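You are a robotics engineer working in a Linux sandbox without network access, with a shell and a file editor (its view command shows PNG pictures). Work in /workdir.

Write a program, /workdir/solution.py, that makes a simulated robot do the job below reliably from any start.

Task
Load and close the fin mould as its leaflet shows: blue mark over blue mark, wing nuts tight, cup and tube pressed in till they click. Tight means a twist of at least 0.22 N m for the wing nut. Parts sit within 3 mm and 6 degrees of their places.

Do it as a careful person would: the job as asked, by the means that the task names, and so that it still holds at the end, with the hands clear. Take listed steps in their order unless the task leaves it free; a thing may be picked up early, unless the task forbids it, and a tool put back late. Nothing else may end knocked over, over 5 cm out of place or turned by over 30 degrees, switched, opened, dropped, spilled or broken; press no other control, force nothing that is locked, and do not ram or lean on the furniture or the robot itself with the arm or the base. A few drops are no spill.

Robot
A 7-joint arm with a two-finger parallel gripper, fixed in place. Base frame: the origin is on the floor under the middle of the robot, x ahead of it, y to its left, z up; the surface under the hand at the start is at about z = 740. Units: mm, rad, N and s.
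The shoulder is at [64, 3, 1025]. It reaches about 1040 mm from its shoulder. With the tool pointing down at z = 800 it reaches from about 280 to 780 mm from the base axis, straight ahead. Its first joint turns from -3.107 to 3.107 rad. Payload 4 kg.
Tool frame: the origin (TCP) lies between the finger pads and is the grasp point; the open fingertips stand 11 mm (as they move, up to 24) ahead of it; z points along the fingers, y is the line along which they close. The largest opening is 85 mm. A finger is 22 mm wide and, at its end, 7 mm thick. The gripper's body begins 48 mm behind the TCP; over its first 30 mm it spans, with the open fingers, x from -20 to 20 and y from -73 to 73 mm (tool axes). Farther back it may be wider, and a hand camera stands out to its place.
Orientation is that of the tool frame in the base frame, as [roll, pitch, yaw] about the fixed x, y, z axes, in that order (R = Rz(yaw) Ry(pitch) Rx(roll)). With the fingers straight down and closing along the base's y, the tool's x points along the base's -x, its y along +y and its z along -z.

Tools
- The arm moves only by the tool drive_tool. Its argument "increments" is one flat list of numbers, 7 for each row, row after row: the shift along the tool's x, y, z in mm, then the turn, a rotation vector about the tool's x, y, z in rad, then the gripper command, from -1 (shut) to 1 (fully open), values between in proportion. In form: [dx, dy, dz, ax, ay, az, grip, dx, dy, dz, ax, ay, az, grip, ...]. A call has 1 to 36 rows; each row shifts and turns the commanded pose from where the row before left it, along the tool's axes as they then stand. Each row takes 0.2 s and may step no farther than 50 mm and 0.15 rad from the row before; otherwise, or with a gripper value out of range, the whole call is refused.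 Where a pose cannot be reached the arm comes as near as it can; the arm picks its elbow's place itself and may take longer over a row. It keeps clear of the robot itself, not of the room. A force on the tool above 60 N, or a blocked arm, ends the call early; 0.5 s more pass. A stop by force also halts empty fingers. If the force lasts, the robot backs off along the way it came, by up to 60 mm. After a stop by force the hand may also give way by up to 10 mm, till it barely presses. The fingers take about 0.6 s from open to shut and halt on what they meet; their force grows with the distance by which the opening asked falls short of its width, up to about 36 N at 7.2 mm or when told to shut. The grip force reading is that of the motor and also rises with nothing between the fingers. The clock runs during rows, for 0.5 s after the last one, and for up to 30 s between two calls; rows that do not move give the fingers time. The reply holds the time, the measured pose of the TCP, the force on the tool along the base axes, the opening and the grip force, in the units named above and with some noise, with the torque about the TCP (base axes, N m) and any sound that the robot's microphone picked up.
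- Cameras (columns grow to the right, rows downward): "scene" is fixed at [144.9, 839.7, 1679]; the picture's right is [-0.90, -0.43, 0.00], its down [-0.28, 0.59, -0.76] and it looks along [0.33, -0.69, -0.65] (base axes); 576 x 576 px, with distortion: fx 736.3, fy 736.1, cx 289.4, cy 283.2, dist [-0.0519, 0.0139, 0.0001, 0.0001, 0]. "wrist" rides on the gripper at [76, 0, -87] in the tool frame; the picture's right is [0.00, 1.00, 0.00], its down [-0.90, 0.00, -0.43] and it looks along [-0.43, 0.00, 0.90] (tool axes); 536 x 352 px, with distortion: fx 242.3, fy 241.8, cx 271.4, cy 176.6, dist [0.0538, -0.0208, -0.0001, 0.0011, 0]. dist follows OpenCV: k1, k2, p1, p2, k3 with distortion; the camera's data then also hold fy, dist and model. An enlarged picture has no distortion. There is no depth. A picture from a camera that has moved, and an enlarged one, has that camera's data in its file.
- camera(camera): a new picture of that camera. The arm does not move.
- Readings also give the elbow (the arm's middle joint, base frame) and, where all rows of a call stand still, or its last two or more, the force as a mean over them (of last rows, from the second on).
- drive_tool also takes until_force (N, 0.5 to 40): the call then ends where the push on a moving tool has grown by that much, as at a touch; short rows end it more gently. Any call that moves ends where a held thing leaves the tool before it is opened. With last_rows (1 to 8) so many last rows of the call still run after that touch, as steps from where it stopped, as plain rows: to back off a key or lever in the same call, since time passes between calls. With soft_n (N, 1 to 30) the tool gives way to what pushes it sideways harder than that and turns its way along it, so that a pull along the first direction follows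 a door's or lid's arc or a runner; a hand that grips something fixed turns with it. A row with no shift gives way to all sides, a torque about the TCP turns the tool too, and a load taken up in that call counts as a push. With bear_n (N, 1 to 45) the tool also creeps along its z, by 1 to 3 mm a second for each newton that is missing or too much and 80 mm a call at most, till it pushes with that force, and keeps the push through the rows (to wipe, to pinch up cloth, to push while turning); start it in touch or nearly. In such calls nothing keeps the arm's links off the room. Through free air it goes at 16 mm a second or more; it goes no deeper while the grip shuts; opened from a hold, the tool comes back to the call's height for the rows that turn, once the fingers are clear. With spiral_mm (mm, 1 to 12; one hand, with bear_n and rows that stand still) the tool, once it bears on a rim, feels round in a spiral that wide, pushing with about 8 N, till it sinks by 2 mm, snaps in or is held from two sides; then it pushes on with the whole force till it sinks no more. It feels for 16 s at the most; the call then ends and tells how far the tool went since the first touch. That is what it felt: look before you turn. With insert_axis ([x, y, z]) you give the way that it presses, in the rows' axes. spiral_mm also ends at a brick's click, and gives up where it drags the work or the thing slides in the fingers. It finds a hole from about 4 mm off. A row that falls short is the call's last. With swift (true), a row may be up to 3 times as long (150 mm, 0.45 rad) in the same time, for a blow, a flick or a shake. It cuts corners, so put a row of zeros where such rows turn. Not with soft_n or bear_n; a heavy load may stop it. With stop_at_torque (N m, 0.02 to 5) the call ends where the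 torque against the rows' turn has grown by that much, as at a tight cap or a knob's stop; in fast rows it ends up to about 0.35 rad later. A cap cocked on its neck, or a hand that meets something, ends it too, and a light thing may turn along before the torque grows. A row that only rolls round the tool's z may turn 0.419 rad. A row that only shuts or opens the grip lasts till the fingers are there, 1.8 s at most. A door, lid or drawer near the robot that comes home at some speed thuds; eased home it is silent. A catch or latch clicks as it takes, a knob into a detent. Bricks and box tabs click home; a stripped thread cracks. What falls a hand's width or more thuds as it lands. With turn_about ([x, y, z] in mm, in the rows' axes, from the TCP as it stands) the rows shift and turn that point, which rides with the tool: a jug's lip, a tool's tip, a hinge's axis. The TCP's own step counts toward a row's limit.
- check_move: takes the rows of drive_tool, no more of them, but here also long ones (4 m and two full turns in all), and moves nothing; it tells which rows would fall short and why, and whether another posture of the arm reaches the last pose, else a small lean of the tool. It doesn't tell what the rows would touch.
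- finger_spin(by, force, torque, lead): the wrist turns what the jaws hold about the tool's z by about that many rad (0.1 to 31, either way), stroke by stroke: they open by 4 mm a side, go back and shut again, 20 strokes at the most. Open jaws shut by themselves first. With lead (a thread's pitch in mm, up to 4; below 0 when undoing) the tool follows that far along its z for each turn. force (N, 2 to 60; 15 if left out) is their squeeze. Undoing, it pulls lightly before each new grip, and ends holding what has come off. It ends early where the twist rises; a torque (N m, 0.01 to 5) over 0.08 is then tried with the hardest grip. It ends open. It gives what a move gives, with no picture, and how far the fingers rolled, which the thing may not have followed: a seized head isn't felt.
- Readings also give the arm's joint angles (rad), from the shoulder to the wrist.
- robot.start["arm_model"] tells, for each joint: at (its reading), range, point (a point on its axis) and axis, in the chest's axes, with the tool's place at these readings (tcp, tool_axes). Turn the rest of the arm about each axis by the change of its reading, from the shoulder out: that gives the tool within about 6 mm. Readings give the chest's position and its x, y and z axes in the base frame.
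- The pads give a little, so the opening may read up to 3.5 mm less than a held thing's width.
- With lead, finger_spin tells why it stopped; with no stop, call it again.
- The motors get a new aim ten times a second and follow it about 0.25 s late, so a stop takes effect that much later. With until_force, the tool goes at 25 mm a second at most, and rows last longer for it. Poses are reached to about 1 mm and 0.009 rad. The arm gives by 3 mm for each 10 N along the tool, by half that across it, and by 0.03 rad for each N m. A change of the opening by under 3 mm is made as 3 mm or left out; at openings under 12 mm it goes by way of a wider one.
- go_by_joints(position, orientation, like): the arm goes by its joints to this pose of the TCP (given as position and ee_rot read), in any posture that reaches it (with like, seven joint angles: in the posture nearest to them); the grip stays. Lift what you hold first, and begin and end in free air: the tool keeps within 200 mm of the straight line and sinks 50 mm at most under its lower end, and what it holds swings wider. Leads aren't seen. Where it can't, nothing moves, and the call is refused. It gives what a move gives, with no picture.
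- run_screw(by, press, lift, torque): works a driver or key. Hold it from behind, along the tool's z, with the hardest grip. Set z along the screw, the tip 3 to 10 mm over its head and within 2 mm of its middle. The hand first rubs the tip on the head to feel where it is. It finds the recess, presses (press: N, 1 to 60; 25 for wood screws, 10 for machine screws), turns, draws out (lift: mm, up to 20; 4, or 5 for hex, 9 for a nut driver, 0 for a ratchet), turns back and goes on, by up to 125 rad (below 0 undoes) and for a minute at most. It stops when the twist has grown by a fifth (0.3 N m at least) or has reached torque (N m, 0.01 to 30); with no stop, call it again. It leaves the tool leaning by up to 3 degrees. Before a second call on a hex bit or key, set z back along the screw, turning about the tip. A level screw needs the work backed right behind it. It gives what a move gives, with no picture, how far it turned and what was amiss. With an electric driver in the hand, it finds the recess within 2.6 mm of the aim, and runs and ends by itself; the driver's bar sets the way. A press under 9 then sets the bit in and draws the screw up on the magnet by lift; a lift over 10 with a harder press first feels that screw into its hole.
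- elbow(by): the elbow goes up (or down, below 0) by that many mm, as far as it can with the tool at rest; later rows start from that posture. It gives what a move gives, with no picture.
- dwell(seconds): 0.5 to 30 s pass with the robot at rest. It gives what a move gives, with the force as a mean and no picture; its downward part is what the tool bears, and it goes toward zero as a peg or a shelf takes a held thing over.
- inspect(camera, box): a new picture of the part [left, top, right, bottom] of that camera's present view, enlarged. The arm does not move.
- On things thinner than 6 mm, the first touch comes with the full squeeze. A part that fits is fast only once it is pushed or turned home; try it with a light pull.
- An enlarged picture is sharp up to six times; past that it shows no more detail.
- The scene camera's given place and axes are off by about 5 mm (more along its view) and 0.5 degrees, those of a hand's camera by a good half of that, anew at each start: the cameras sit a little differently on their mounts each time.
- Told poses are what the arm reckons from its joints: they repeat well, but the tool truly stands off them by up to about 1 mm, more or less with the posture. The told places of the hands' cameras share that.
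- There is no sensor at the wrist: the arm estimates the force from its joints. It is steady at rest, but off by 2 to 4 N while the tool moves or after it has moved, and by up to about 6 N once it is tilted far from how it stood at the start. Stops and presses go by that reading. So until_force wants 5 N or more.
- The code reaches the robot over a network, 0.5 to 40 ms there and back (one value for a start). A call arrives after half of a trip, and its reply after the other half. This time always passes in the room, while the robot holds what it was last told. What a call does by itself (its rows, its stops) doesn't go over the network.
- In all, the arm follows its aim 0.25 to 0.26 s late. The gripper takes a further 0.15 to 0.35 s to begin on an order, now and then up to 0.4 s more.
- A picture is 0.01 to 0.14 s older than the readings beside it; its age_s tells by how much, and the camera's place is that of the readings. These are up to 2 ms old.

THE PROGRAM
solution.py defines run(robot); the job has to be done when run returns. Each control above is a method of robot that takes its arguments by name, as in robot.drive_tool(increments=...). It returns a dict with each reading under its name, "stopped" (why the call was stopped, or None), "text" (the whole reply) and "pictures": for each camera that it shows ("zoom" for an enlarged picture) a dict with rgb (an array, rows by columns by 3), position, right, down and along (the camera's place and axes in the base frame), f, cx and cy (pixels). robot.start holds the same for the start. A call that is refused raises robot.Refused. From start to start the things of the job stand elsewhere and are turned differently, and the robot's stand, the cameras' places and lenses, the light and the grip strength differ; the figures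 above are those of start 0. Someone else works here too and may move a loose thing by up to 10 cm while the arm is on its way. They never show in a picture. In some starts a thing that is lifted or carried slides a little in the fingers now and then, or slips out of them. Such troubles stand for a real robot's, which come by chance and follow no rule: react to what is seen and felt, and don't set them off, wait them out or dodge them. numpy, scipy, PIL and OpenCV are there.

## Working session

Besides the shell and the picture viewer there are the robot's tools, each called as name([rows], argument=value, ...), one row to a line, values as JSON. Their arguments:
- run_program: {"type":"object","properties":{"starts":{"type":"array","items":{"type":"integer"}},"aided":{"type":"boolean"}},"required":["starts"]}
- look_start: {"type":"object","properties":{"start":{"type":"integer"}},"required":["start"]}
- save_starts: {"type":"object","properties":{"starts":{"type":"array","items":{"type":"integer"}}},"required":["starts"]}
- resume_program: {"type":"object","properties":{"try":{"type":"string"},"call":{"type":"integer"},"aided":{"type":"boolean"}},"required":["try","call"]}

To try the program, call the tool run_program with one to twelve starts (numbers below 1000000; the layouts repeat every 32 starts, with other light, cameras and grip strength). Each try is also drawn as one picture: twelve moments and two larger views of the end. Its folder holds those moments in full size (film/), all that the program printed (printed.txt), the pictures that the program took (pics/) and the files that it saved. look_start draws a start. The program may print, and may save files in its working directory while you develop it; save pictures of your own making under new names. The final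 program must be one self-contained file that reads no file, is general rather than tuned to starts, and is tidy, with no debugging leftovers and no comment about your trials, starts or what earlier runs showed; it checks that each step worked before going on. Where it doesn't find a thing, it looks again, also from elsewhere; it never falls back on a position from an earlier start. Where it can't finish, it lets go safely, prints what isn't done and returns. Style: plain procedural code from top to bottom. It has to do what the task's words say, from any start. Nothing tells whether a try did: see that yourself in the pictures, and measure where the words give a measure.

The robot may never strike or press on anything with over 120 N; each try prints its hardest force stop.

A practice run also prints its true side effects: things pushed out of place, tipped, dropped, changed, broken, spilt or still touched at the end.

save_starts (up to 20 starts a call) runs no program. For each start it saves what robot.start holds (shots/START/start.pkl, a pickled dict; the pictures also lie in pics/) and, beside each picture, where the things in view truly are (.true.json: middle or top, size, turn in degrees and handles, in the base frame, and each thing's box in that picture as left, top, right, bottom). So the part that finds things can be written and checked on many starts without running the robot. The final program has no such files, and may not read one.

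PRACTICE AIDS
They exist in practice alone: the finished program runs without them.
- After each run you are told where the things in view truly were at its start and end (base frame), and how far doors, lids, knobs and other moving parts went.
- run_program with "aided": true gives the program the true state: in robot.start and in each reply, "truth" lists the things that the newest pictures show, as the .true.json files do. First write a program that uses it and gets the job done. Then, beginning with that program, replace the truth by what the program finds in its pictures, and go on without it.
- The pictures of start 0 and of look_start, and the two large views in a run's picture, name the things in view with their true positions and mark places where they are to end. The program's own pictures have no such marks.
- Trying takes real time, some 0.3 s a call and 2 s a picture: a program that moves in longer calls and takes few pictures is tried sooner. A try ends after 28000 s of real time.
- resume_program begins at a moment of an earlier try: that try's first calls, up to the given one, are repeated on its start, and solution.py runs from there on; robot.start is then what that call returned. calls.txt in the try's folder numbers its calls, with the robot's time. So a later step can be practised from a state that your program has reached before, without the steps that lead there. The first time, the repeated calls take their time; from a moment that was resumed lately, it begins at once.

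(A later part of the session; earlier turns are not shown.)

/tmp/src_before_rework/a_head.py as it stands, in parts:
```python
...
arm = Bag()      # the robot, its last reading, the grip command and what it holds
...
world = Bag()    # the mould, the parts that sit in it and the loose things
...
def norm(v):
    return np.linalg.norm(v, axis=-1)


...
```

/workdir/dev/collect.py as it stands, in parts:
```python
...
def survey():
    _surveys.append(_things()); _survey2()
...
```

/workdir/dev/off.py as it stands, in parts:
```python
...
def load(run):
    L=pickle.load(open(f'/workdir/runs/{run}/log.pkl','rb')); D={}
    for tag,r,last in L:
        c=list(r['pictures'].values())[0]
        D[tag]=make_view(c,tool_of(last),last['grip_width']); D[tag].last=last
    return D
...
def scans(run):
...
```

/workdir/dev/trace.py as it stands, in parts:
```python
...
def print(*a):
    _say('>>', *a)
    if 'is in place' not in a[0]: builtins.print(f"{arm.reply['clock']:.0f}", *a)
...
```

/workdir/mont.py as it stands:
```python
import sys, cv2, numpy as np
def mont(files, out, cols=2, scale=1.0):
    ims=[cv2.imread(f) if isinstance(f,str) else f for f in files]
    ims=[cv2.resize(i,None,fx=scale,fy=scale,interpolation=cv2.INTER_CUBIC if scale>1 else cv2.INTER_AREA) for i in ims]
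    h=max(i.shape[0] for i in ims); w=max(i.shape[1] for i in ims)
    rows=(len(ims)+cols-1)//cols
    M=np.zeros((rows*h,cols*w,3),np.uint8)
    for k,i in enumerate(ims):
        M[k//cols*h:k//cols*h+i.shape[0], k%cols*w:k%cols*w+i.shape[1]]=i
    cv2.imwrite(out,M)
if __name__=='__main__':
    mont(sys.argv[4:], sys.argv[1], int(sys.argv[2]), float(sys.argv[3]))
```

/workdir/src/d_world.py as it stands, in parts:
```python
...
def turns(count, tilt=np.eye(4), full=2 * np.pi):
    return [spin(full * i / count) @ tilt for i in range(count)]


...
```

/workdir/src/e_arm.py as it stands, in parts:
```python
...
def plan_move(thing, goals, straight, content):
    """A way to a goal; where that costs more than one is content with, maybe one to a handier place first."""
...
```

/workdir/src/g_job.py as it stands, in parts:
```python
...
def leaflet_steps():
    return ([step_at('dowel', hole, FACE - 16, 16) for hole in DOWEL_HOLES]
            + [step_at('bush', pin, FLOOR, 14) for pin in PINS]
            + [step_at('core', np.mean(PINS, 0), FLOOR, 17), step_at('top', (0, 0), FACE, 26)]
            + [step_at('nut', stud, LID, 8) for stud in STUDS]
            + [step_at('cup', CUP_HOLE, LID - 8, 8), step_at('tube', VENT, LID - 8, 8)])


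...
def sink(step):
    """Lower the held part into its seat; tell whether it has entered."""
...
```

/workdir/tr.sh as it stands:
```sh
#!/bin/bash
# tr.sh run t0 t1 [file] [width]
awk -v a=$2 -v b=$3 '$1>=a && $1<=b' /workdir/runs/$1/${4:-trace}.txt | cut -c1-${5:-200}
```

run_program(starts=[1,2,4,6,9,18])

```text
start 1: the program ran to its end; ended at 760 s after 540 calls; force stops 0; side effects: none; picture: runs/018_start1/film.png
truly, at the start (base frame, mm): fin mould middle [640.0, 109.0, 770.0], turned 161.0 degrees; steel dowel middle [509.0, -38.0, 758.0], turned -146.0 degrees; steel dowel middle [428.0, 28.0, 758.0], turned -132.0 degrees; brass bush middle [434.0, -22.0, 749.0], turned -84.0 degrees; brass bush middle [460.0, 22.0, 749.0], turned 2.0 degrees; green fin core middle [427.0, -190.0, 749.0], turned -147.0 degrees; mould top middle [617.0, 407.0, 764.0], turned -123.0 degrees; wing nut middle [562.0, -167.0, 751.0], turned -154.0 degrees; wing nut middle [586.0, -85.0, 751.0], turned -89.0 degrees; red pouring cup middle [654.0, -306.0, 755.0], turned 0.0 degrees; white vent tube middle [708.0, -177.0, 775.0], turned -117.0 degrees
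truly, at the end (base frame, mm): fin mould middle [641.0, 109.0, 770.0], turned 161.0 degrees; steel dowel middle [714.0, 45.0, 776.0], turned -140.0 degrees; steel dowel middle [544.0, 105.0, 776.0], turned -77.0 degrees; mould top middle [641.0, 109.0, 798.0], turned 161.0 degrees; wing nut middle [554.0, 147.0, 803.0], turned -76.0 degrees; wing nut middle [732.0, 86.0, 803.0], turned 83.0 degrees; red pouring cup middle [691.0, 100.0, 804.0], turned 102.0 degrees; white vent tube middle [588.0, 114.0, 809.0], turned -98.0 degrees; fin mould leaflet middle [926.0, 58.0, 873.0], turned -97.0 degrees; drilled block middle [716.0, -162.0, 749.0], turned -117.0 degrees
truly, parts that move: brown mailer left inner wall turns from 90 (shut) to 0 (open) degrees: 0 at the start, 0 to 0 on the way, 0 at the end; brown mailer left wall top turns from 90 (shut) to 0 (open) degrees: 0 at the start, 0 to 0 on the way, 0 at the end; brown mailer left outer wall turns from 90 (shut) to 0 (open) degrees: -0 at the start, -0 to -0 on the way, -0 at the end; brown mailer left front ear turns from 90 (shut) to 0 (open) degrees: -0 at the start, -0 to -0 on the way, -0 at the end
98 At the bush: the bush is not where it was
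760 The mould is loaded and closed.

start 2: the program ran to its end; ended at 776 s after 569 calls; force stops 0; side effects: none; picture: runs/018_start2/film.png
truly, at the start (base frame, mm): fin mould middle [571.0, 60.0, 770.0], turned -180.0 degrees; steel dowel middle [761.0, -273.0, 758.0], turned 166.0 degrees; steel dowel middle [728.0, -41.0, 758.0], turned 112.0 degrees; brass bush middle [543.0, -222.0, 749.0], turned -87.0 degrees; brass bush middle [744.0, 25.0, 749.0], turned -168.0 degrees; green fin core middle [494.0, -119.0, 749.0], turned 148.0 degrees; mould top middle [586.0, 351.0, 764.0], turned -75.0 degrees; wing nut middle [639.0, -157.0, 751.0], turned -109.0 degrees; wing nut middle [493.0, -233.0, 751.0], turned -49.0 degrees; red pouring cup middle [758.0, -228.0, 755.0], turned 100.0 degrees; white vent tube middle [704.0, -192.0, 775.0], turned -91.0 degrees
truly, at the end (base frame, mm): fin mould middle [570.0, 61.0, 770.0], turned -179.0 degrees; steel dowel middle [480.0, 23.0, 776.0], turned 140.0 degrees; steel dowel middle [660.0, 26.0, 776.0], turned 118.0 degrees; mould top middle [570.0, 61.0, 798.0], turned -179.0 degrees; wing nut middle [664.0, 70.0, 803.0], turned -86.0 degrees; wing nut middle [476.0, 67.0, 803.0], turned 94.0 degrees; red pouring cup middle [620.0, 69.0, 804.0], turned -63.0 degrees; white vent tube middle [518.0, 47.0, 809.0], turned -101.0 degrees; drilled block middle [704.0, -174.0, 749.0], turned -91.0 degrees
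truly, parts that move: brown mailer left inner wall turns from 90 (shut) to 0 (open) degrees: 0 at the start, 0 to 0 on the way, 0 at the end; brown mailer left wall top turns from 90 (shut) to 0 (open) degrees: 0 at the start, 0 to 0 on the way, 0 at the end; brown mailer left outer wall turns from 90 (shut) to 0 (open) degrees: -0 at the start, -0 to -0 on the way, -0 at the end; brown mailer left front ear turns from 90 (shut) to 0 (open) degrees: -0 at the start, -0 to -0 on the way, -0 at the end
200 At the top: the top slipped out of the fingers
776 The mould is loaded and closed.

start 4: the program did not end by itself; ended at 588 s after 410 calls; force stops 0; side effects: none; picture: runs/018_start4/film.png
truly, at the start (base frame, mm): fin mould middle [473.0, 95.0, 770.0], turned 101.0 degrees; steel dowel middle [620.0, 238.0, 758.0], turned 83.0 degrees; steel dowel middle [521.0, -141.0, 758.0], turned 174.0 degrees; brass bush middle [629.0, 144.0, 749.0], turned -111.0 degrees; brass bush middle [466.0, -65.0, 749.0], turned 64.0 degrees; green fin core middle [456.0, -245.0, 749.0], turned -15.0 degrees; mould top middle [556.0, 408.0, 764.0], turned -78.0 degrees; wing nut middle [579.0, -216.0, 751.0], turned -158.0 degrees; wing nut middle [632.0, 92.0, 751.0], turned -146.0 degrees; red pouring cup middle [636.0, -5.0, 755.0], turned 102.0 degrees; white vent tube middle [655.0, -148.0, 775.0], turned -90.0 degrees; drilled block middle [655.0, -130.0, 749.0], turned -90.0 degrees; zinc anode middle [465.0, -330.0, 748.0], turned -10.0 degrees; black cleat middle [585.0, -330.0, 748.0], turned 5.0 degrees
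truly, at the end (base frame, mm): fin mould middle [472.0, 94.0, 770.0], turned 101.0 degrees; steel dowel middle [418.0, 175.0, 776.0], turned 88.0 degrees; steel dowel middle [454.0, -1.0, 776.0], turned -125.0 degrees; mould top middle [471.0, 94.0, 798.0], turned 102.0 degrees; wing nut middle [461.0, 188.0, 803.0], turned -63.0 degrees; wing nut middle [498.0, 3.0, 803.0], turned -94.0 degrees; red pouring cup middle [636.0, -5.0, 755.0], turned 102.0 degrees; white vent tube middle [655.0, -148.0, 775.0], turned -90.0 degrees; drilled block middle [655.0, -130.0, 749.0], turned -90.0 degrees; fin mould leaflet middle [843.0, -2.0, 873.0], turned -104.0 degrees; black cleat middle [585.0, -330.0, 748.0], turned 5.0 degrees; zinc anode middle [465.0, -330.0, 748.0], turned -10.0 degrees
truly, parts that move: brown mailer left inner wall turns from 90 (shut) to 0 (open) degrees: 0 at the start, 0 to 0 on the way, 0 at the end; brown mailer left wall top turns from 90 (shut) to 0 (open) degrees: 0 at the start, 0 to 0 on the way, 0 at the end; brown mailer left outer wall turns from 90 (shut) to 0 (open) degrees: -0 at the start, -0 to -0 on the way, -0 at the end; brown mailer left back ear turns from 90 (shut) to 0 (open) degrees: 0 at the start, 0 to 0 on the way, 0 at the end

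start 6: the program did not end by itself; ended at 634 s after 424 calls; force stops 0; side effects: none; picture: runs/018_start6/film.png
truly, at the start (base frame, mm): fin mould middle [553.0, 96.0, 770.0], turned -16.0 degrees; steel dowel middle [647.0, -151.0, 758.0], turned 140.0 degrees; steel dowel middle [545.0, -86.0, 758.0], turned -110.0 degrees; brass bush middle [501.0, -327.0, 749.0], turned 176.0 degrees; brass bush middle [491.0, -361.0, 749.0], turned 107.0 degrees; green fin core middle [495.0, -207.0, 749.0], turned -133.0 degrees; mould top middle [516.0, 346.0, 764.0], turned -168.0 degrees; wing nut middle [800.0, -19.0, 751.0], turned 2.0 degrees; wing nut middle [629.0, -337.0, 751.0], turned 87.0 degrees; red pouring cup middle [759.0, -337.0, 755.0], turned 101.0 degrees; white vent tube middle [740.0, -223.0, 775.0], turned -83.0 degrees
truly, at the end (base frame, mm): fin mould middle [552.0, 96.0, 770.0], turned -15.0 degrees; steel dowel middle [474.0, 154.0, 776.0], turned -98.0 degrees; mould top middle [553.0, 96.0, 798.0], turned -15.0 degrees; wing nut middle [459.0, 112.0, 803.0], turned 75.0 degrees; wing nut middle [641.0, 63.0, 803.0], turned -86.0 degrees; red pouring cup middle [759.0, -337.0, 755.0], turned 101.0 degrees; white vent tube middle [740.0, -223.0, 775.0], turned -83.0 degrees; drilled block middle [738.0, -205.0, 749.0], turned -83.0 degrees; black cleat middle [635.0, -430.0, 748.0], turned 5.0 degrees; zinc anode middle [515.0, -430.0, 748.0], turned -10.0 degrees; brown mailer left inner wall middle [530.0, -546.0, 741.0], turned to 0.0 degrees (shut 90.0, open 0.0); brown mailer left lid wing middle [700.0, -635.0, 741.0], turned to 0.0 degrees (shut 90.0, open 0.0); brown mailer left wall top middle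 [530.0, -580.0, 741.0], turned to 0.0 degrees (shut 90.0, open 0.0); brown mailer left back ear middle [614.0, -626.0, 741.0], turned to 0.0 degrees (shut 90.0, open 0.0); brown mailer left outer wall middle [530.0, -615.0, 741.0], turned to -0.0 degrees (shut 90.0, open 0.0); fin mould leaflet middle [977.0, 74.0, 873.0], turned -92.0 degrees
truly, parts that move: brown mailer left inner wall turns from 90 (shut) to 0 (open) degrees: 0 at the start, 0 to 0 on the way, 0 at the end; brown mailer left wall top turns from 90 (shut) to 0 (open) degrees: 0 at the start, 0 to 0 on the way, 0 at the end; brown mailer left outer wall turns from 90 (shut) to 0 (open) degrees: -0 at the start, -0 to -0 on the way, -0 at the end; brown mailer left lid wing turns from 90 (shut) to 0 (open) degrees: 0 at the start, 0 to 0 on the way, 0 at the end; brown mailer left back ear turns from 90 (shut) to 0 (open) degrees: 0 at the start, 0 to 0 on the way, 0 at the end

start 9: the program ran to its end; ended at 1198 s after 915 calls; force stops 0; side effects: none; picture: runs/018_start9/film.png
truly, at the start (base frame, mm): fin mould middle [607.0, 53.0, 770.0], turned -177.0 degrees; steel dowel middle [460.0, -263.0, 758.0], turned -45.0 degrees; steel dowel middle [503.0, -204.0, 758.0], turned 157.0 degrees; brass bush middle [444.0, -137.0, 749.0], turned 144.0 degrees; brass bush middle [568.0, -121.0, 749.0], turned -90.0 degrees; green fin core middle [407.0, -369.0, 749.0], turned 121.0 degrees; mould top middle [448.0, 249.0, 764.0], turned 22.0 degrees; wing nut middle [512.0, -349.0, 751.0], turned -82.0 degrees; wing nut middle [584.0, -199.0, 751.0], turned 72.0 degrees; red pouring cup middle [720.0, -144.0, 755.0], turned -97.0 degrees; white vent tube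 middle [611.0, -361.0, 775.0], turned -72.0 degrees; drilled block middle [605.0, -344.0, 749.0], turned -72.0 degrees
truly, at the end (base frame, mm): fin mould middle [606.0, 53.0, 770.0], turned -178.0 degrees; steel dowel middle [518.0, 13.0, 776.0], turned -26.0 degrees; steel dowel middle [698.0, 21.0, 776.0], turned 177.0 degrees; mould top middle [606.0, 53.0, 798.0], turned -178.0 degrees; wing nut middle [512.0, 57.0, 803.0], turned 102.0 degrees; wing nut middle [700.0, 65.0, 803.0], turned 106.0 degrees; red pouring cup middle [656.0, 63.0, 804.0], turned 142.0 degrees; white vent tube middle [555.0, 38.0, 809.0], turned 28.0 degrees; fin mould leaflet middle [911.0, 3.0, 873.0], turned -94.0 degrees; drilled block middle [605.0, -344.0, 749.0], turned -72.0 degrees
truly, parts that move: brown mailer left inner wall turns from 90 (shut) to 0 (open) degrees: 0 at the start, 0 to 0 on the way, 0 at the end; brown mailer left lid wing turns from 90 (shut) to 0 (open) degrees: 0 at the start, 0 to 0 on the way, 0 at the end
252 At the top: the top has turned in the fingers
320 At the top: the mould is not where it was
387 At the top: the mould is not where it was
457 At the top: the mould is not where it was
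527 At the top: the mould is not where it was
578 At the top: the top is not where it was
1198 The mould is loaded and closed.

start 18: the program ran to its end; ended at 819 s after 570 calls; force stops 0; side effects: none; picture: runs/018_start18/film.png
truly, at the start (base frame, mm): fin mould middle [680.0, 15.0, 770.0], turned -30.0 degrees; steel dowel middle [642.0, -207.0, 758.0], turned -1.0 degrees; steel dowel middle [404.0, -180.0, 758.0], turned -161.0 degrees; brass bush middle [517.0, -166.0, 749.0], turned -170.0 degrees; brass bush middle [637.0, -354.0, 749.0], turned 152.0 degrees; green fin core middle [495.0, -319.0, 749.0], turned -6.0 degrees; mould top middle [564.0, 352.0, 764.0], turned 27.0 degrees; wing nut middle [525.0, -231.0, 751.0], turned -169.0 degrees; wing nut middle [820.0, -166.0, 751.0], turned -82.0 degrees; red pouring cup middle [745.0, -164.0, 755.0], turned 180.0 degrees; white vent tube middle [705.0, -248.0, 775.0], turned -90.0 degrees; drilled block middle [705.0, -230.0, 749.0], turned -90.0 degrees
truly, at the end (base frame, mm): fin mould middle [680.0, 15.0, 770.0], turned -30.0 degrees; steel dowel middle [621.0, 91.0, 776.0], turned 25.0 degrees; steel dowel middle [776.0, 0.0, 776.0], turned -69.0 degrees; mould top middle [681.0, 14.0, 798.0], turned -31.0 degrees; wing nut middle [595.0, 55.0, 803.0], turned -93.0 degrees; wing nut middle [757.0, -40.0, 803.0], turned -109.0 degrees; red pouring cup middle [634.0, 33.0, 804.0], turned 55.0 degrees; white vent tube middle [732.0, -1.0, 809.0], turned -18.0 degrees; fin mould leaflet middle [968.0, -76.0, 873.0], turned -90.0 degrees; drilled block middle [705.0, -230.0, 749.0], turned -90.0 degrees
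truly, parts that move: brown mailer left inner wall turns from 90 (shut) to 0 (open) degrees: 0 at the start, 0 to 0 on the way, 0 at the end; brown mailer left wall top turns from 90 (shut) to 0 (open) degrees: 0 at the start, 0 to 0 on the way, 0 at the end; brown mailer left outer wall turns from 90 (shut) to 0 (open) degrees: -0 at the start, -0 to -0 on the way, -0 at the end
819 The mould is loaded and closed.
```

```bash
cd /workdir; for s in 4 6; do tail -4 runs/018_start$s/trace.txt | cut -c1-200; tail -3 runs/018_start$s/calls.txt | cut -c1-200; cat runs/018_start$s/printed.txt; ls -la runs/018_start$s | grep -v jpg; done; free -m
```

```text
 583.0   fit_mould(..,..) -> True [471.7,93.6,740.0 h102 t0.0] q0.67 n383 #51
 583.0 find_in_seat(nut) -> [460.8,187.4,792.6 h117 t0.7] dz 0.6 proud 0.7 q0.64 n159 #52
 583.0 >> The nut is in place.
 587.7 recheck(cup[616.9,-8.8,756.7 h81 t88.7],..,6,3) -> None q0.88 n142 #53
408 586.3 s inspect
409 587.7 s drive_tool
410 587.7 s inspect
total 19544
drwxr-xr-x  4 agent agent     4096 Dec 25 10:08 .
drwxr-xr-x 45 agent agent     4096 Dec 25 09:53 ..
-rw-r--r--  1 agent agent     8953 Jan  1  1970 calls.txt
-rw-r--r--  1 agent agent    34334 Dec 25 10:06 detail.txt
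drwxr-xr-x  2 agent agent     4096 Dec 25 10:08 film
-rw-r--r--  1 agent agent  1395855 Jan  1  1970 film.png
drwxr-xr-x  2 agent agent     4096 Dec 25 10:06 pics
-rw-r--r--  1 agent agent        0 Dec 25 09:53 printed.txt
-rw-r--r--  1 agent agent 15248356 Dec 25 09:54 scans.pkl
-rw-r--r--  1 agent agent    70767 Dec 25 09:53 solution.py
-rw-r--r--  1 agent agent    12074 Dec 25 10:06 trace.txt
 626.9   fit_mould(..,..) -> True [552.0,95.7,740.0 h-15 t0.0] q0.70 n234 #55
 626.9 find_in_seat(nut) -> [640.4,63.0,791.9 h94 t0.4] dz -0.1 proud 0.0 q0.62 n157 #56
 626.9 >> The nut is in place.
 633.8 recheck(cup[738.2,-340.3,756.9 h55 t88.4],..,6,3) -> None q0.87 n142 #57
422 631.4 s inspect
423 633.8 s drive_tool
424 633.8 s inspect
total 19692
drwxr-xr-x  4 agent agent     4096 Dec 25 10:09 .
drwxr-xr-x 45 agent agent     4096 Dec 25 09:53 ..
-rw-r--r--  1 agent agent     9256 Jan  1  1970 calls.txt
-rw-r--r--  1 agent agent    35532 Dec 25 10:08 detail.txt
drwxr-xr-x  2 agent agent     4096 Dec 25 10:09 film
-rw-r--r--  1 agent agent  1298115 Jan  1  1970 film.png
drwxr-xr-x  2 agent agent    12288 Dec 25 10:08 pics
-rw-r--r--  1 agent agent        0 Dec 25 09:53 printed.txt
-rw-r--r--  1 agent agent 15248356 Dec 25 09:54 scans.pkl
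-rw-r--r--  1 agent agent    70767 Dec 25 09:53 solution.py
-rw-r--r--  1 agent agent    13171 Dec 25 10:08 trace.txt
               total        used        free      shared  buff/cache   available
Mem:            3984         365        3496          13         347        3618
Swap:              0           0           0
```

```bash
cd /workdir && cat > dev/t30.py <<'E'
exec(open('/workdir/dev/off.py').read())
import resource, tracemalloc
def rss(): return resource.getrusage(resource.RUSAGE_SELF).ru_maxrss/1024
start=pickle.load(open(sorted(glob.glob('/workdir/shots/*/start.pkl'))[0],'rb'))
joints=np.array(start['arm_model']['point'])
arm.shoulder=np.array(start['chest position'])+(*joints[0,:2],joints[1,2]); arm.upper,arm.fore=norm(joints[3]-joints[1]),norm(joints[5]-joints[3]); arm.hand=norm(start['arm_model']['tcp']-joints[5])
arm.reply={'joint angles':[0]*7}; arm.width=85; arm.held=None
print('base',rss())
S=scans(sys.argv[1]); print('scans',rss())
world.mould=None; world.scans=0; world.first_views=[]
world.done, world.loose, world.leaflet, world.obstacles, world.mirages = [], [], [], [], []
calibrate=lambda v: None; scan=lambda: S[0]
survey(); print('survey',rss())
steps=leaflet_steps(); world.done=steps[:8]; world.loose=[t for t in world.loose if t.kind in ('cup','tube','block')]
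thing=[t for t in world.loose if t.kind=='cup'][0]; step=steps[8]
tracemalloc.start(); t=time.time()
way=plan_move(thing,world.mould@step.seat@np.array(turns(24)),False,3.2); print('plan',rss(),tracemalloc.get_traced_memory()[1]/1e6,time.time()-t,way.cost,way.direct)
E
python3 dev/t30.py 018_start4; python3 dev/t30.py 018_start6
```

```text
base 83.875
scans 218.88671875
survey 349.34375
plan 1668.95703125 1334.044456 10.413933515548706 3.3975842323493586 False
base 84.22265625
scans 219.1640625
survey 349.51953125
plan 1612.85546875 1286.887384 9.609577894210815 5.0861711889005115 False
```

```bash
cd /workdir && ./tr.sh 018_start9 225 700 trace 190 | grep -v "aim(\|lower(" | head -60
```

```text
 225.3   !! out of reach, approached as far as the arm can: row 1 (row 1: joint 6 at its end (1 is at the shoulder); short by 11.0 mm and 0.0 rad) [599.1,178.0,886.5 h6 t29.2] F[0.8, 1.0, -6
 232.1 unwind() -> None 
 239.6 fit_mould(..) -> True [606.2,53.0,740.0 h-177 t0.0] q0.67 n120 #33
 240.5 !! out of reach, approached as far as the arm can: row 1 (row 1: joint 6 at its end (1 is at the shoulder); short by 20.0 mm and 0.052 rad) [605.0,176.8,884.0 h3 t28.3] F[1.1, -1.1, -
 241.8   !! out of reach, approached as far as the arm can: row 1 (row 1: joint 6 at its end (1 is at the shoulder); short by 8.0 mm and 0.017 rad) [604.7,176.0,903.2 h2 t27.4] F[1.4, -0.9, 
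 248.6 unwind() -> None 
 252.3   measure_load() -> None [20.   -0.19 43.61] z[-0.51 -0.   -0.86] x[-0.86 -0.    0.51] w18.0 q0.84 n195 #34
 252.3 >> At the top: the top has turned in the fingers
 260.4   measure_load() -> None [20.   -0.17 43.6 ] z[-0.51 -0.   -0.86] x[-0.86 -0.    0.51] w18.0 q0.84 n194 #35
 265.9 put_down([447.6,248.9,740.0 h22 t0.0]) -> None 
 273.1 unwind() -> None 
 292.0   fit_mould(..) -> True [606.3,52.3,740.0 h-178 t0.0] q0.00 n0 #36
 292.0 survey() -> None cup[739.5,-145.9,755.1 h106 t89.5] tube[610.7,-360.8,750.0 h6 t0.0] block[604.0,-342.0,740.0 h-72 t0.0] nut[583.6,-198.2,740.0 h72 t0.0] nut[511.8,-348.6,740.0 h97 t0
 297.7 recheck(top[447.9,249.7,739.5 h22 t0.1],..,6,3) -> None q0.87 n398 #37
 297.7 plan_move(top[448.3,249.5,740.0 h22 t0.1],..,False,3.20) -> way(c2.52 w18 o32 pick[458.5,253.5,784.9 h22 t45.1] place[595.4,51.8,818.9 h-178 t45.0]) 
 300.8   recheck(top[448.3,249.5,740.0 h22 t0.1],..,1.50) -> None q0.80 n263 #38
 308.7   measure_load() -> None [23.99 -0.21 39.86] z[-0.71  0.   -0.71] x[ 0.71  0.   -0.71] w18.0 q0.80 n212 #39
 310.1 take(top[448.3,249.5,740.0 h22 t0.1],way(c2.52 w18 o32 pick[458.5,253.5,784.9 h22 t45.1] place[595.4,51.8,818.9 h-178 t45.0]),..) -> None [458.0,253.4,810.7 h22 t45.0] F[0.9, 0.6, -6.
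 320.1 fit_mould(..) -> False [606.3,52.3,740.0 h-178 t0.0] q0.00 n0 #40
 320.1 >> At the top: the mould is not where it was
 330.8   measure_load() -> None [23.73 -0.16 40.14] z[-0.7   0.   -0.71] x[ 0.71  0.   -0.7 ] w18.0 q0.81 n211 #41
 336.9 put_down([448.3,249.5,740.0 h22 t0.1]) -> None 
 339.1   !! out of reach, approached as far as the arm can: row 1 (row 1: joint 6 at its end (1 is at the shoulder); short by 11.0 mm and 0.017 rad) [460.2,253.8,881.8 h22 t44.2] F[1.2, -0.4
 345.7 unwind() -> None 
 362.3   fit_mould(..) -> True [606.3,52.6,740.0 h-177 t0.0] q0.00 n0 #42
 362.3 survey() -> None cup[739.9,-146.2,754.4 h-122 t89.2] tube[610.8,-361.2,750.0 h5 t0.0] block[603.8,-341.9,740.0 h-72 t0.0] nut[583.7,-198.6,740.0 h72 t0.0] nut[511.7,-349.1,740.0 h98 t
 362.3 plan_move(top[448.7,249.1,739.9 h22 t0.2],..,False,3.20) -> way(c2.52 w18 o32 pick[459.0,253.3,784.8 h22 t45.2] place[595.4,52.2,818.9 h-177 t45.0]) 
 369.2   recheck(top[448.7,249.1,739.9 h22 t0.2],..,6) -> None q0.80 n265 #43
 376.1   measure_load() -> None [24.84 -0.24 39.81] z[-0.71  0.   -0.71] x[ 0.71  0.   -0.71] w18.0 q0.80 n218 #44
 377.5 take(top[448.7,249.1,739.9 h22 t0.2],way(c2.52 w18 o32 pick[459.0,253.3,784.8 h22 t45.2] place[595.4,52.2,818.9 h-177 t45.0]),..) -> None [458.7,254.2,811.0 h22 t45.2] F[0.5, 0.9, -7.
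 387.4 fit_mould(..) -> False [606.3,52.6,740.0 h-177 t0.0] q0.00 n0 #45
 387.4 >> At the top: the mould is not where it was
 398.0   measure_load() -> None [24.69 -0.16 40.  ] z[-0.71  0.   -0.71] x[ 0.71  0.   -0.71] w18.0 q0.81 n218 #46
 407.0 put_down([448.9,249.4,739.9 h22 t0.2]) -> None 
 409.2   !! out of reach, approached as far as the arm can: row 1 (row 1: joint 6 at its end (1 is at the shoulder); short by 17.0 mm and 0.0 rad) [458.6,254.2,875.9 h22 t45.1] F[1.0, 0.5, -
 415.8 unwind() -> None 
 432.3   fit_mould(..) -> True [606.4,53.1,740.0 h-177 t0.0] q0.00 n0 #47
 432.3 survey() -> None cup[740.5,-146.2,753.6 h-100 t89.8] tube[610.8,-361.1,750.0 h6 t0.0] block[604.2,-342.1,740.0 h-72 t0.0] nut[583.8,-198.8,740.0 h72 t0.0] nut[512.2,-348.8,740.0 h98 t
 432.3 plan_move(top[449.5,249.6,740.2 h22 t0.3],..,False,3.20) -> way(c2.53 w18 o32 pick[459.8,253.8,785.0 h22 t45.3] place[595.5,52.6,818.9 h-177 t45.0]) 
 439.3   recheck(top[449.5,249.6,740.2 h22 t0.3],..,6) -> None q0.77 n267 #48
 445.5   measure_load() -> None [23.99 -0.07 39.96] z[-0.71 -0.01 -0.71] x[ 0.71 -0.   -0.71] w18.0 q0.80 n213 #49
 446.9 take(top[449.5,249.6,740.2 h22 t0.3],way(c2.53 w18 o32 pick[459.8,253.8,785.0 h22 t45.3] place[595.5,52.6,818.9 h-177 t45.0]),..) -> None [459.5,253.7,811.4 h22 t45.4] F[0.6, -0.4, -7
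 456.8 fit_mould(..) -> False [606.4,53.1,740.0 h-177 t0.0] q0.00 n0 #50
 456.8 >> At the top: the mould is not where it was
 467.3   measure_load() -> None [23.89 -0.05 40.15] z[-0.71 -0.   -0.71] x[ 0.71 -0.   -0.71] w18.0 q0.81 n213 #51
 473.6 put_down([450.0,249.8,740.2 h22 t0.3]) -> None 
 475.9   !! out of reach, approached as far as the arm can: row 1 (row 1: joint 6 at its end (1 is at the shoulder); short by 19.0 mm and 0.0 rad) [460.8,253.3,874.2 h22 t44.9] F[0.8, 1.1, -
 482.4 unwind() -> None 
 501.6   fit_mould(..) -> True [606.2,52.7,740.0 h-177 t0.0] q0.00 n0 #52
 501.6 survey() -> None cup[740.0,-145.3,754.0 h-150 t89.1] tube[610.3,-360.7,750.0 h8 t0.0] block[603.8,-341.9,740.0 h-72 t0.0] nut[583.7,-198.1,740.0 h72 t0.0] nut[511.7,-348.5,740.0 h97 t
 501.6 plan_move(top[450.2,249.9,740.0 h22 t0.4],..,False,3.20) -> way(c2.64 w18 o32 pick[460.5,254.1,784.8 h22 t45.4] place[595.3,52.2,818.9 h-177 t45.0]) 
 507.6   recheck(top[450.2,249.9,740.0 h22 t0.4],..,6) -> None q0.79 n261 #53
 515.5   measure_load() -> None [24.21 -0.26 39.13] z[-0.7   0.   -0.71] x[ 0.71 -0.   -0.7 ] w18.0 q0.80 n210 #54
 516.8 take(top[450.2,249.9,740.0 h22 t0.4],way(c2.64 w18 o32 pick[460.5,254.1,784.8 h22 t45.4] place[595.3,52.2,818.9 h-177 t45.0]),..) -> None [460.5,254.5,811.0 h21 t45.6] F[0.4, -0.2, -6
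 526.8 fit_mould(..) -> False [606.2,52.7,740.0 h-177 t0.0] q0.00 n0 #55
 526.8 >> At the top: the mould is not where it was
 537.2   measure_load() -> None [24.24 -0.1  39.16] z[-0.7   0.   -0.71] x[ 0.71 -0.   -0.7 ] w18.0 q0.81 n210 #56
 544.8 put_down([450.1,250.0,740.0 h22 t0.4]) -> None 
 547.2   !! out of reach, approached as far as the arm can: row 1 (row 1: joint 6 at its end (1 is at the shoulder); short by 18.0 mm and 0.017 rad) [460.5,254.0,875.4 h22 t45.0] F[0.5, 0.2,
 553.8 unwind() -> None 
```

```bash
cd /workdir && ./tr.sh 018_start9 570 700 trace 190 | grep -v "aim(\|lower(\|!!" | head -24; ./tr.sh 018_start9 190 226 trace 190 | grep -v "aim(\|lower(" | tail -7; echo; ./tr.sh 018_start2 190 290 trace 170 | grep -v "aim(\|lower(" ; grep -c "sink.*False" runs/018_*/trace.txt; grep -h "sink(cup\|sink(tube" runs/018_*/trace.txt
```

```text
 570.5   fit_mould(..) -> True [606.5,52.7,740.0 h-177 t0.0] q0.00 n0 #57
 570.5 survey() -> None cup[740.2,-146.0,753.9 h-106 t89.4] tube[611.1,-361.1,750.0 h8 t0.0] block[604.3,-342.0,740.0 h-72 t0.0] nut[583.8,-198.6,740.0 h71 t0.0] nut[512.2,-348.8,740.0 h98 t
 570.5 plan_move(top[449.8,250.1,740.1 h22 t0.3],..,False,3.20) -> way(c2.53 w18 o32 pick[460.2,254.2,784.9 h22 t45.3] place[595.6,52.2,818.9 h-177 t45.0]) 
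 577.5     recheck FAILED q0.07 n255 #58
 577.5 >> At the top: the top is not where it was
 586.4 unwind() -> None 
 603.1   fit_mould(..) -> True [606.3,52.6,740.0 h-177 t0.0] q0.00 n0 #59
 603.1 survey() -> None cup[740.0,-146.0,754.9 h-99 t89.7] tube[610.6,-360.8,750.0 h8 t0.0] block[604.1,-341.8,740.0 h-72 t0.0] nut[584.0,-198.8,740.0 h72 t0.0] nut[512.0,-348.5,740.0 h98 t0
 603.1 plan_move(top[524.4,210.1,740.0 h20 t0.0],..,False,3.20) -> way(c0.92 w18 o32 pick[526.3,210.7,788.5 h20 t0.0] place[596.0,323.3,788.5 h-60 t0.0]) VIA
 614.6   recheck(top[524.4,210.1,740.0 h20 t0.0],..,6) -> None q0.83 n236 #60
 622.6   measure_load() -> None [-1.61 -0.3  48.44] z[ 0.  0. -1.] x[ 1.   -0.01  0.  ] w18.0 q0.84 n176 #61
 624.0 take(top[524.4,210.1,740.0 h20 t0.0],way(c0.92 w18 o32 pick[526.3,210.7,788.5 h20 t0.0] place[596.0,323.3,788.5 h-60 t0.0]),..) -> None [526.2,210.4,818.3 h19 t0.3] F[0.5, 0.2, -5.9] 
 627.6   measure_load() -> None [-1.79 -0.31 48.46] z[ 0.01  0.   -1.  ] x[ 1.   -0.    0.01] w18.0 q0.81 n177 #62
 635.4 put_down([595.0,325.0,740.0 h-60 t0.0]) -> None 
 635.4 plan_move(top[596.1,325.5,740.1 h-60 t0.1],..,False,4.20) -> way(c0.28 w18 o32 pick[597.0,323.8,788.7 h120 t0.1] place[604.3,52.5,822.5 h3 t0.0]) 
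 641.8   recheck(top[596.1,325.5,740.1 h-60 t0.1],..,6) -> None q0.86 n256 #63
 650.9   measure_load() -> None [ 2.03 -0.42 48.4 ] z[-0.    0.01 -1.  ] x[-1. -0.  0.] w18.0 q0.87 n194 #64
 652.3 take(top[596.1,325.5,740.1 h-60 t0.1],way(c0.28 w18 o32 pick[597.0,323.8,788.7 h120 t0.1] place[604.3,52.5,822.5 h3 t0.0]),..) -> None [595.7,324.0,818.3 h120 t0.4] F[1.4, -0.2, -6.2]
 656.3 fit_mould(..) -> True [606.7,52.8,740.0 h-177 t0.0] q0.77 n186 #65
 658.4   measure_load() -> None [ 2.05 -0.39 48.4 ] z[-0.    0.01 -1.  ] x[-1. -0.  0.] w18.0 q0.82 n195 #66
 665.2 sink(top) -> True left 0.1
 670.9   fit_mould(..,..) -> True [606.3,52.9,740.0 h-177 t0.0] q0.69 n299 #67
 670.9 find_in_seat(top) -> [606.5,53.1,774.0 h-177 t0.0] dz -0.0 proud 0.0 q0.73 n423 #68
 670.9 >> The top is in place.
 199.0 >> The core is in place.
 199.0 plan_move(top[447.6,249.2,740.0 h22 t0.0],..,False,3.20) -> way(c1.90 w18 o32 pick[443.6,247.6,786.9 h-158 t30.0] place[610.5,52.9,820.9 h3 t30.0]) 
 205.0   recheck(top[447.6,249.2,740.0 h22 t0.0],..,6) -> None q0.83 n269 #31
 215.9   measure_load() -> None [19.96  0.   42.77] z[-0.51 -0.   -0.86] x[-0.86 -0.    0.51] w18.0 q0.83 n193 #32
 217.3 take(top[447.6,249.2,740.0 h22 t0.0],way(c1.90 w18 o32 pick[443.6,247.6,786.9 h-158 t30.0] place[610.5,52.9,820.9 h3 t30.0]),..) -> None [443.5,247.4,815.8 h-158 t30.3] F[1.4, 1.7, -6
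 224.5 !! out of reach, approached as far as the arm can: row 30 (row 30: joint 6 at its end (1 is at the shoulder); short by 7.0 mm and 0.07 rad) [600.4,178.2,877.3 h6 t29.2] F[1.8, 1.0, -5
 225.3   !! out of reach, approached as far as the arm can: row 1 (row 1: joint 6 at its end (1 is at the shoulder); short by 11.0 mm and 0.0 rad) [599.1,178.0,886.5 h6 t29.2] F[0.8, 1.0, -6

 198.6   measure_load() -> None [ 2.16 -0.24 48.67] z[ 0.01  0.   -1.  ] x[-1.    0.   -0.01] w18.0 q0.85 n180 #32
 199.9   !! stopped in row 4: the held thing left the tool; the commanded pose is now the measured one [586.7,349.4,819.0 h104 t0.2] F[-0.1, -1.3, -1.1] Tz0.03 w0.0 q[-0.
 199.9 >> At the top: the top slipped out of the fingers
 205.9 unwind() -> None 
 225.2   fit_mould(..) -> True [571.0,60.1,740.0 h-180 t0.0] q0.00 n0 #33
 225.2 survey() -> None cup[737.4,-231.8,756.8 h87 t89.5] tube[704.0,-191.4,750.0 h-18 t0.0] block[704.3,-171.5,740.0 h-91 t0.0] nut[492.9,-233.2,740.0 h-49 t0.0] nut[639
 225.2 plan_move(top[587.8,352.0,740.0 h-76 t0.0],..,False,3.20) -> way(c0.32 w18 o32 pick[588.3,350.0,788.5 h104 t0.0] place[569.0,60.1,822.5 h0 t0.0]) 
 235.9   recheck(top[587.8,352.0,740.0 h-76 t0.0],..,6) -> None q0.87 n255 #34
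 244.2   measure_load() -> None [ 1.95 -0.19 48.03] z[ 0.  0. -1.] x[-1. -0. -0.] w18.0 q0.84 n178 #35
 245.7 take(top[587.8,352.0,740.0 h-76 t0.0],way(c0.32 w18 o32 pick[588.3,350.0,788.5 h104 t0.0] place[569.0,60.1,822.5 h0 t0.0]),..) -> None [588.4,350.0,817.3 h105 t0.1
 249.3 fit_mould(..) -> True [571.0,60.7,740.0 h-180 t0.0] q0.80 n156 #36
 251.3   measure_load() -> None [ 1.98 -0.2  48.02] z[ 0.  0. -1.] x[-1. -0. -0.] w18.0 q0.80 n178 #37
 257.9 sink(top) -> True left 0.2
 263.7   fit_mould(..,..) -> True [570.6,60.6,740.0 h-180 t0.0] q0.68 n298 #38
 263.7 find_in_seat(top) -> [570.6,60.7,774.5 h-180 t0.2] dz 0.5 proud 0.7 q0.73 n428 #39
 263.7 >> The top is in place.
 263.7 plan_move(nut[639.1,-156.8,740.0 h-109 t0.0],..,True,3.20) -> way(c1.46 w15 o29 pick[639.1,-156.8,769.1 h71 t0.0] place[664.5,69.2,821.1 h120 t0.0]) 
 267.3   recheck(nut[639.1,-156.8,740.0 h-109 t0.0],..,6) -> None q0.70 n150 #40
 275.9   measure_load() -> None [ 0.17 -0.13 29.4 ] z[ 0.    0.01 -1.  ] x[-1.   -0.01 -0.  ] w15.1 q0.63 n110 #41
 277.0 take(nut[639.1,-156.8,740.0 h-109 t0.0],way(c1.46 w15 o29 pick[639.1,-156.8,769.1 h71 t0.0] place[664.5,69.2,821.1 h120 t0.0]),..) -> None [638.6,-157.7,793.2 h71 
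 280.4   measure_load() -> None [ 0.16 -0.06 29.4 ] z[ 0.    0.01 -1.  ] x[-1.   -0.01 -0.  ] w15.1 q0.54 n110 #42
 280.4   fit_mould(..) -> True [570.7,60.4,740.0 h-180 t0.0] q0.74 n169 #43
runs/018_start1/trace.txt:0
runs/018_start18/trace.txt:2
runs/018_start2/trace.txt:0
runs/018_start4/trace.txt:0
runs/018_start6/trace.txt:0
runs/018_start9/trace.txt:0
 699.1 sink(cup) -> True left 0.7
 753.3 sink(tube) -> True left -0.1
 730.0 sink(cup) -> False left 7.4
 742.5 sink(cup) -> False left 7.5
 752.8 sink(cup) -> True left 1.0
 809.8 sink(tube) -> True left -1.1
 703.8 sink(cup) -> True left 1.8
 753.6 sink(tube) -> True left 1.3
1119.1 sink(cup) -> True left 0.9
1176.6 sink(tube) -> True left 0.8
```

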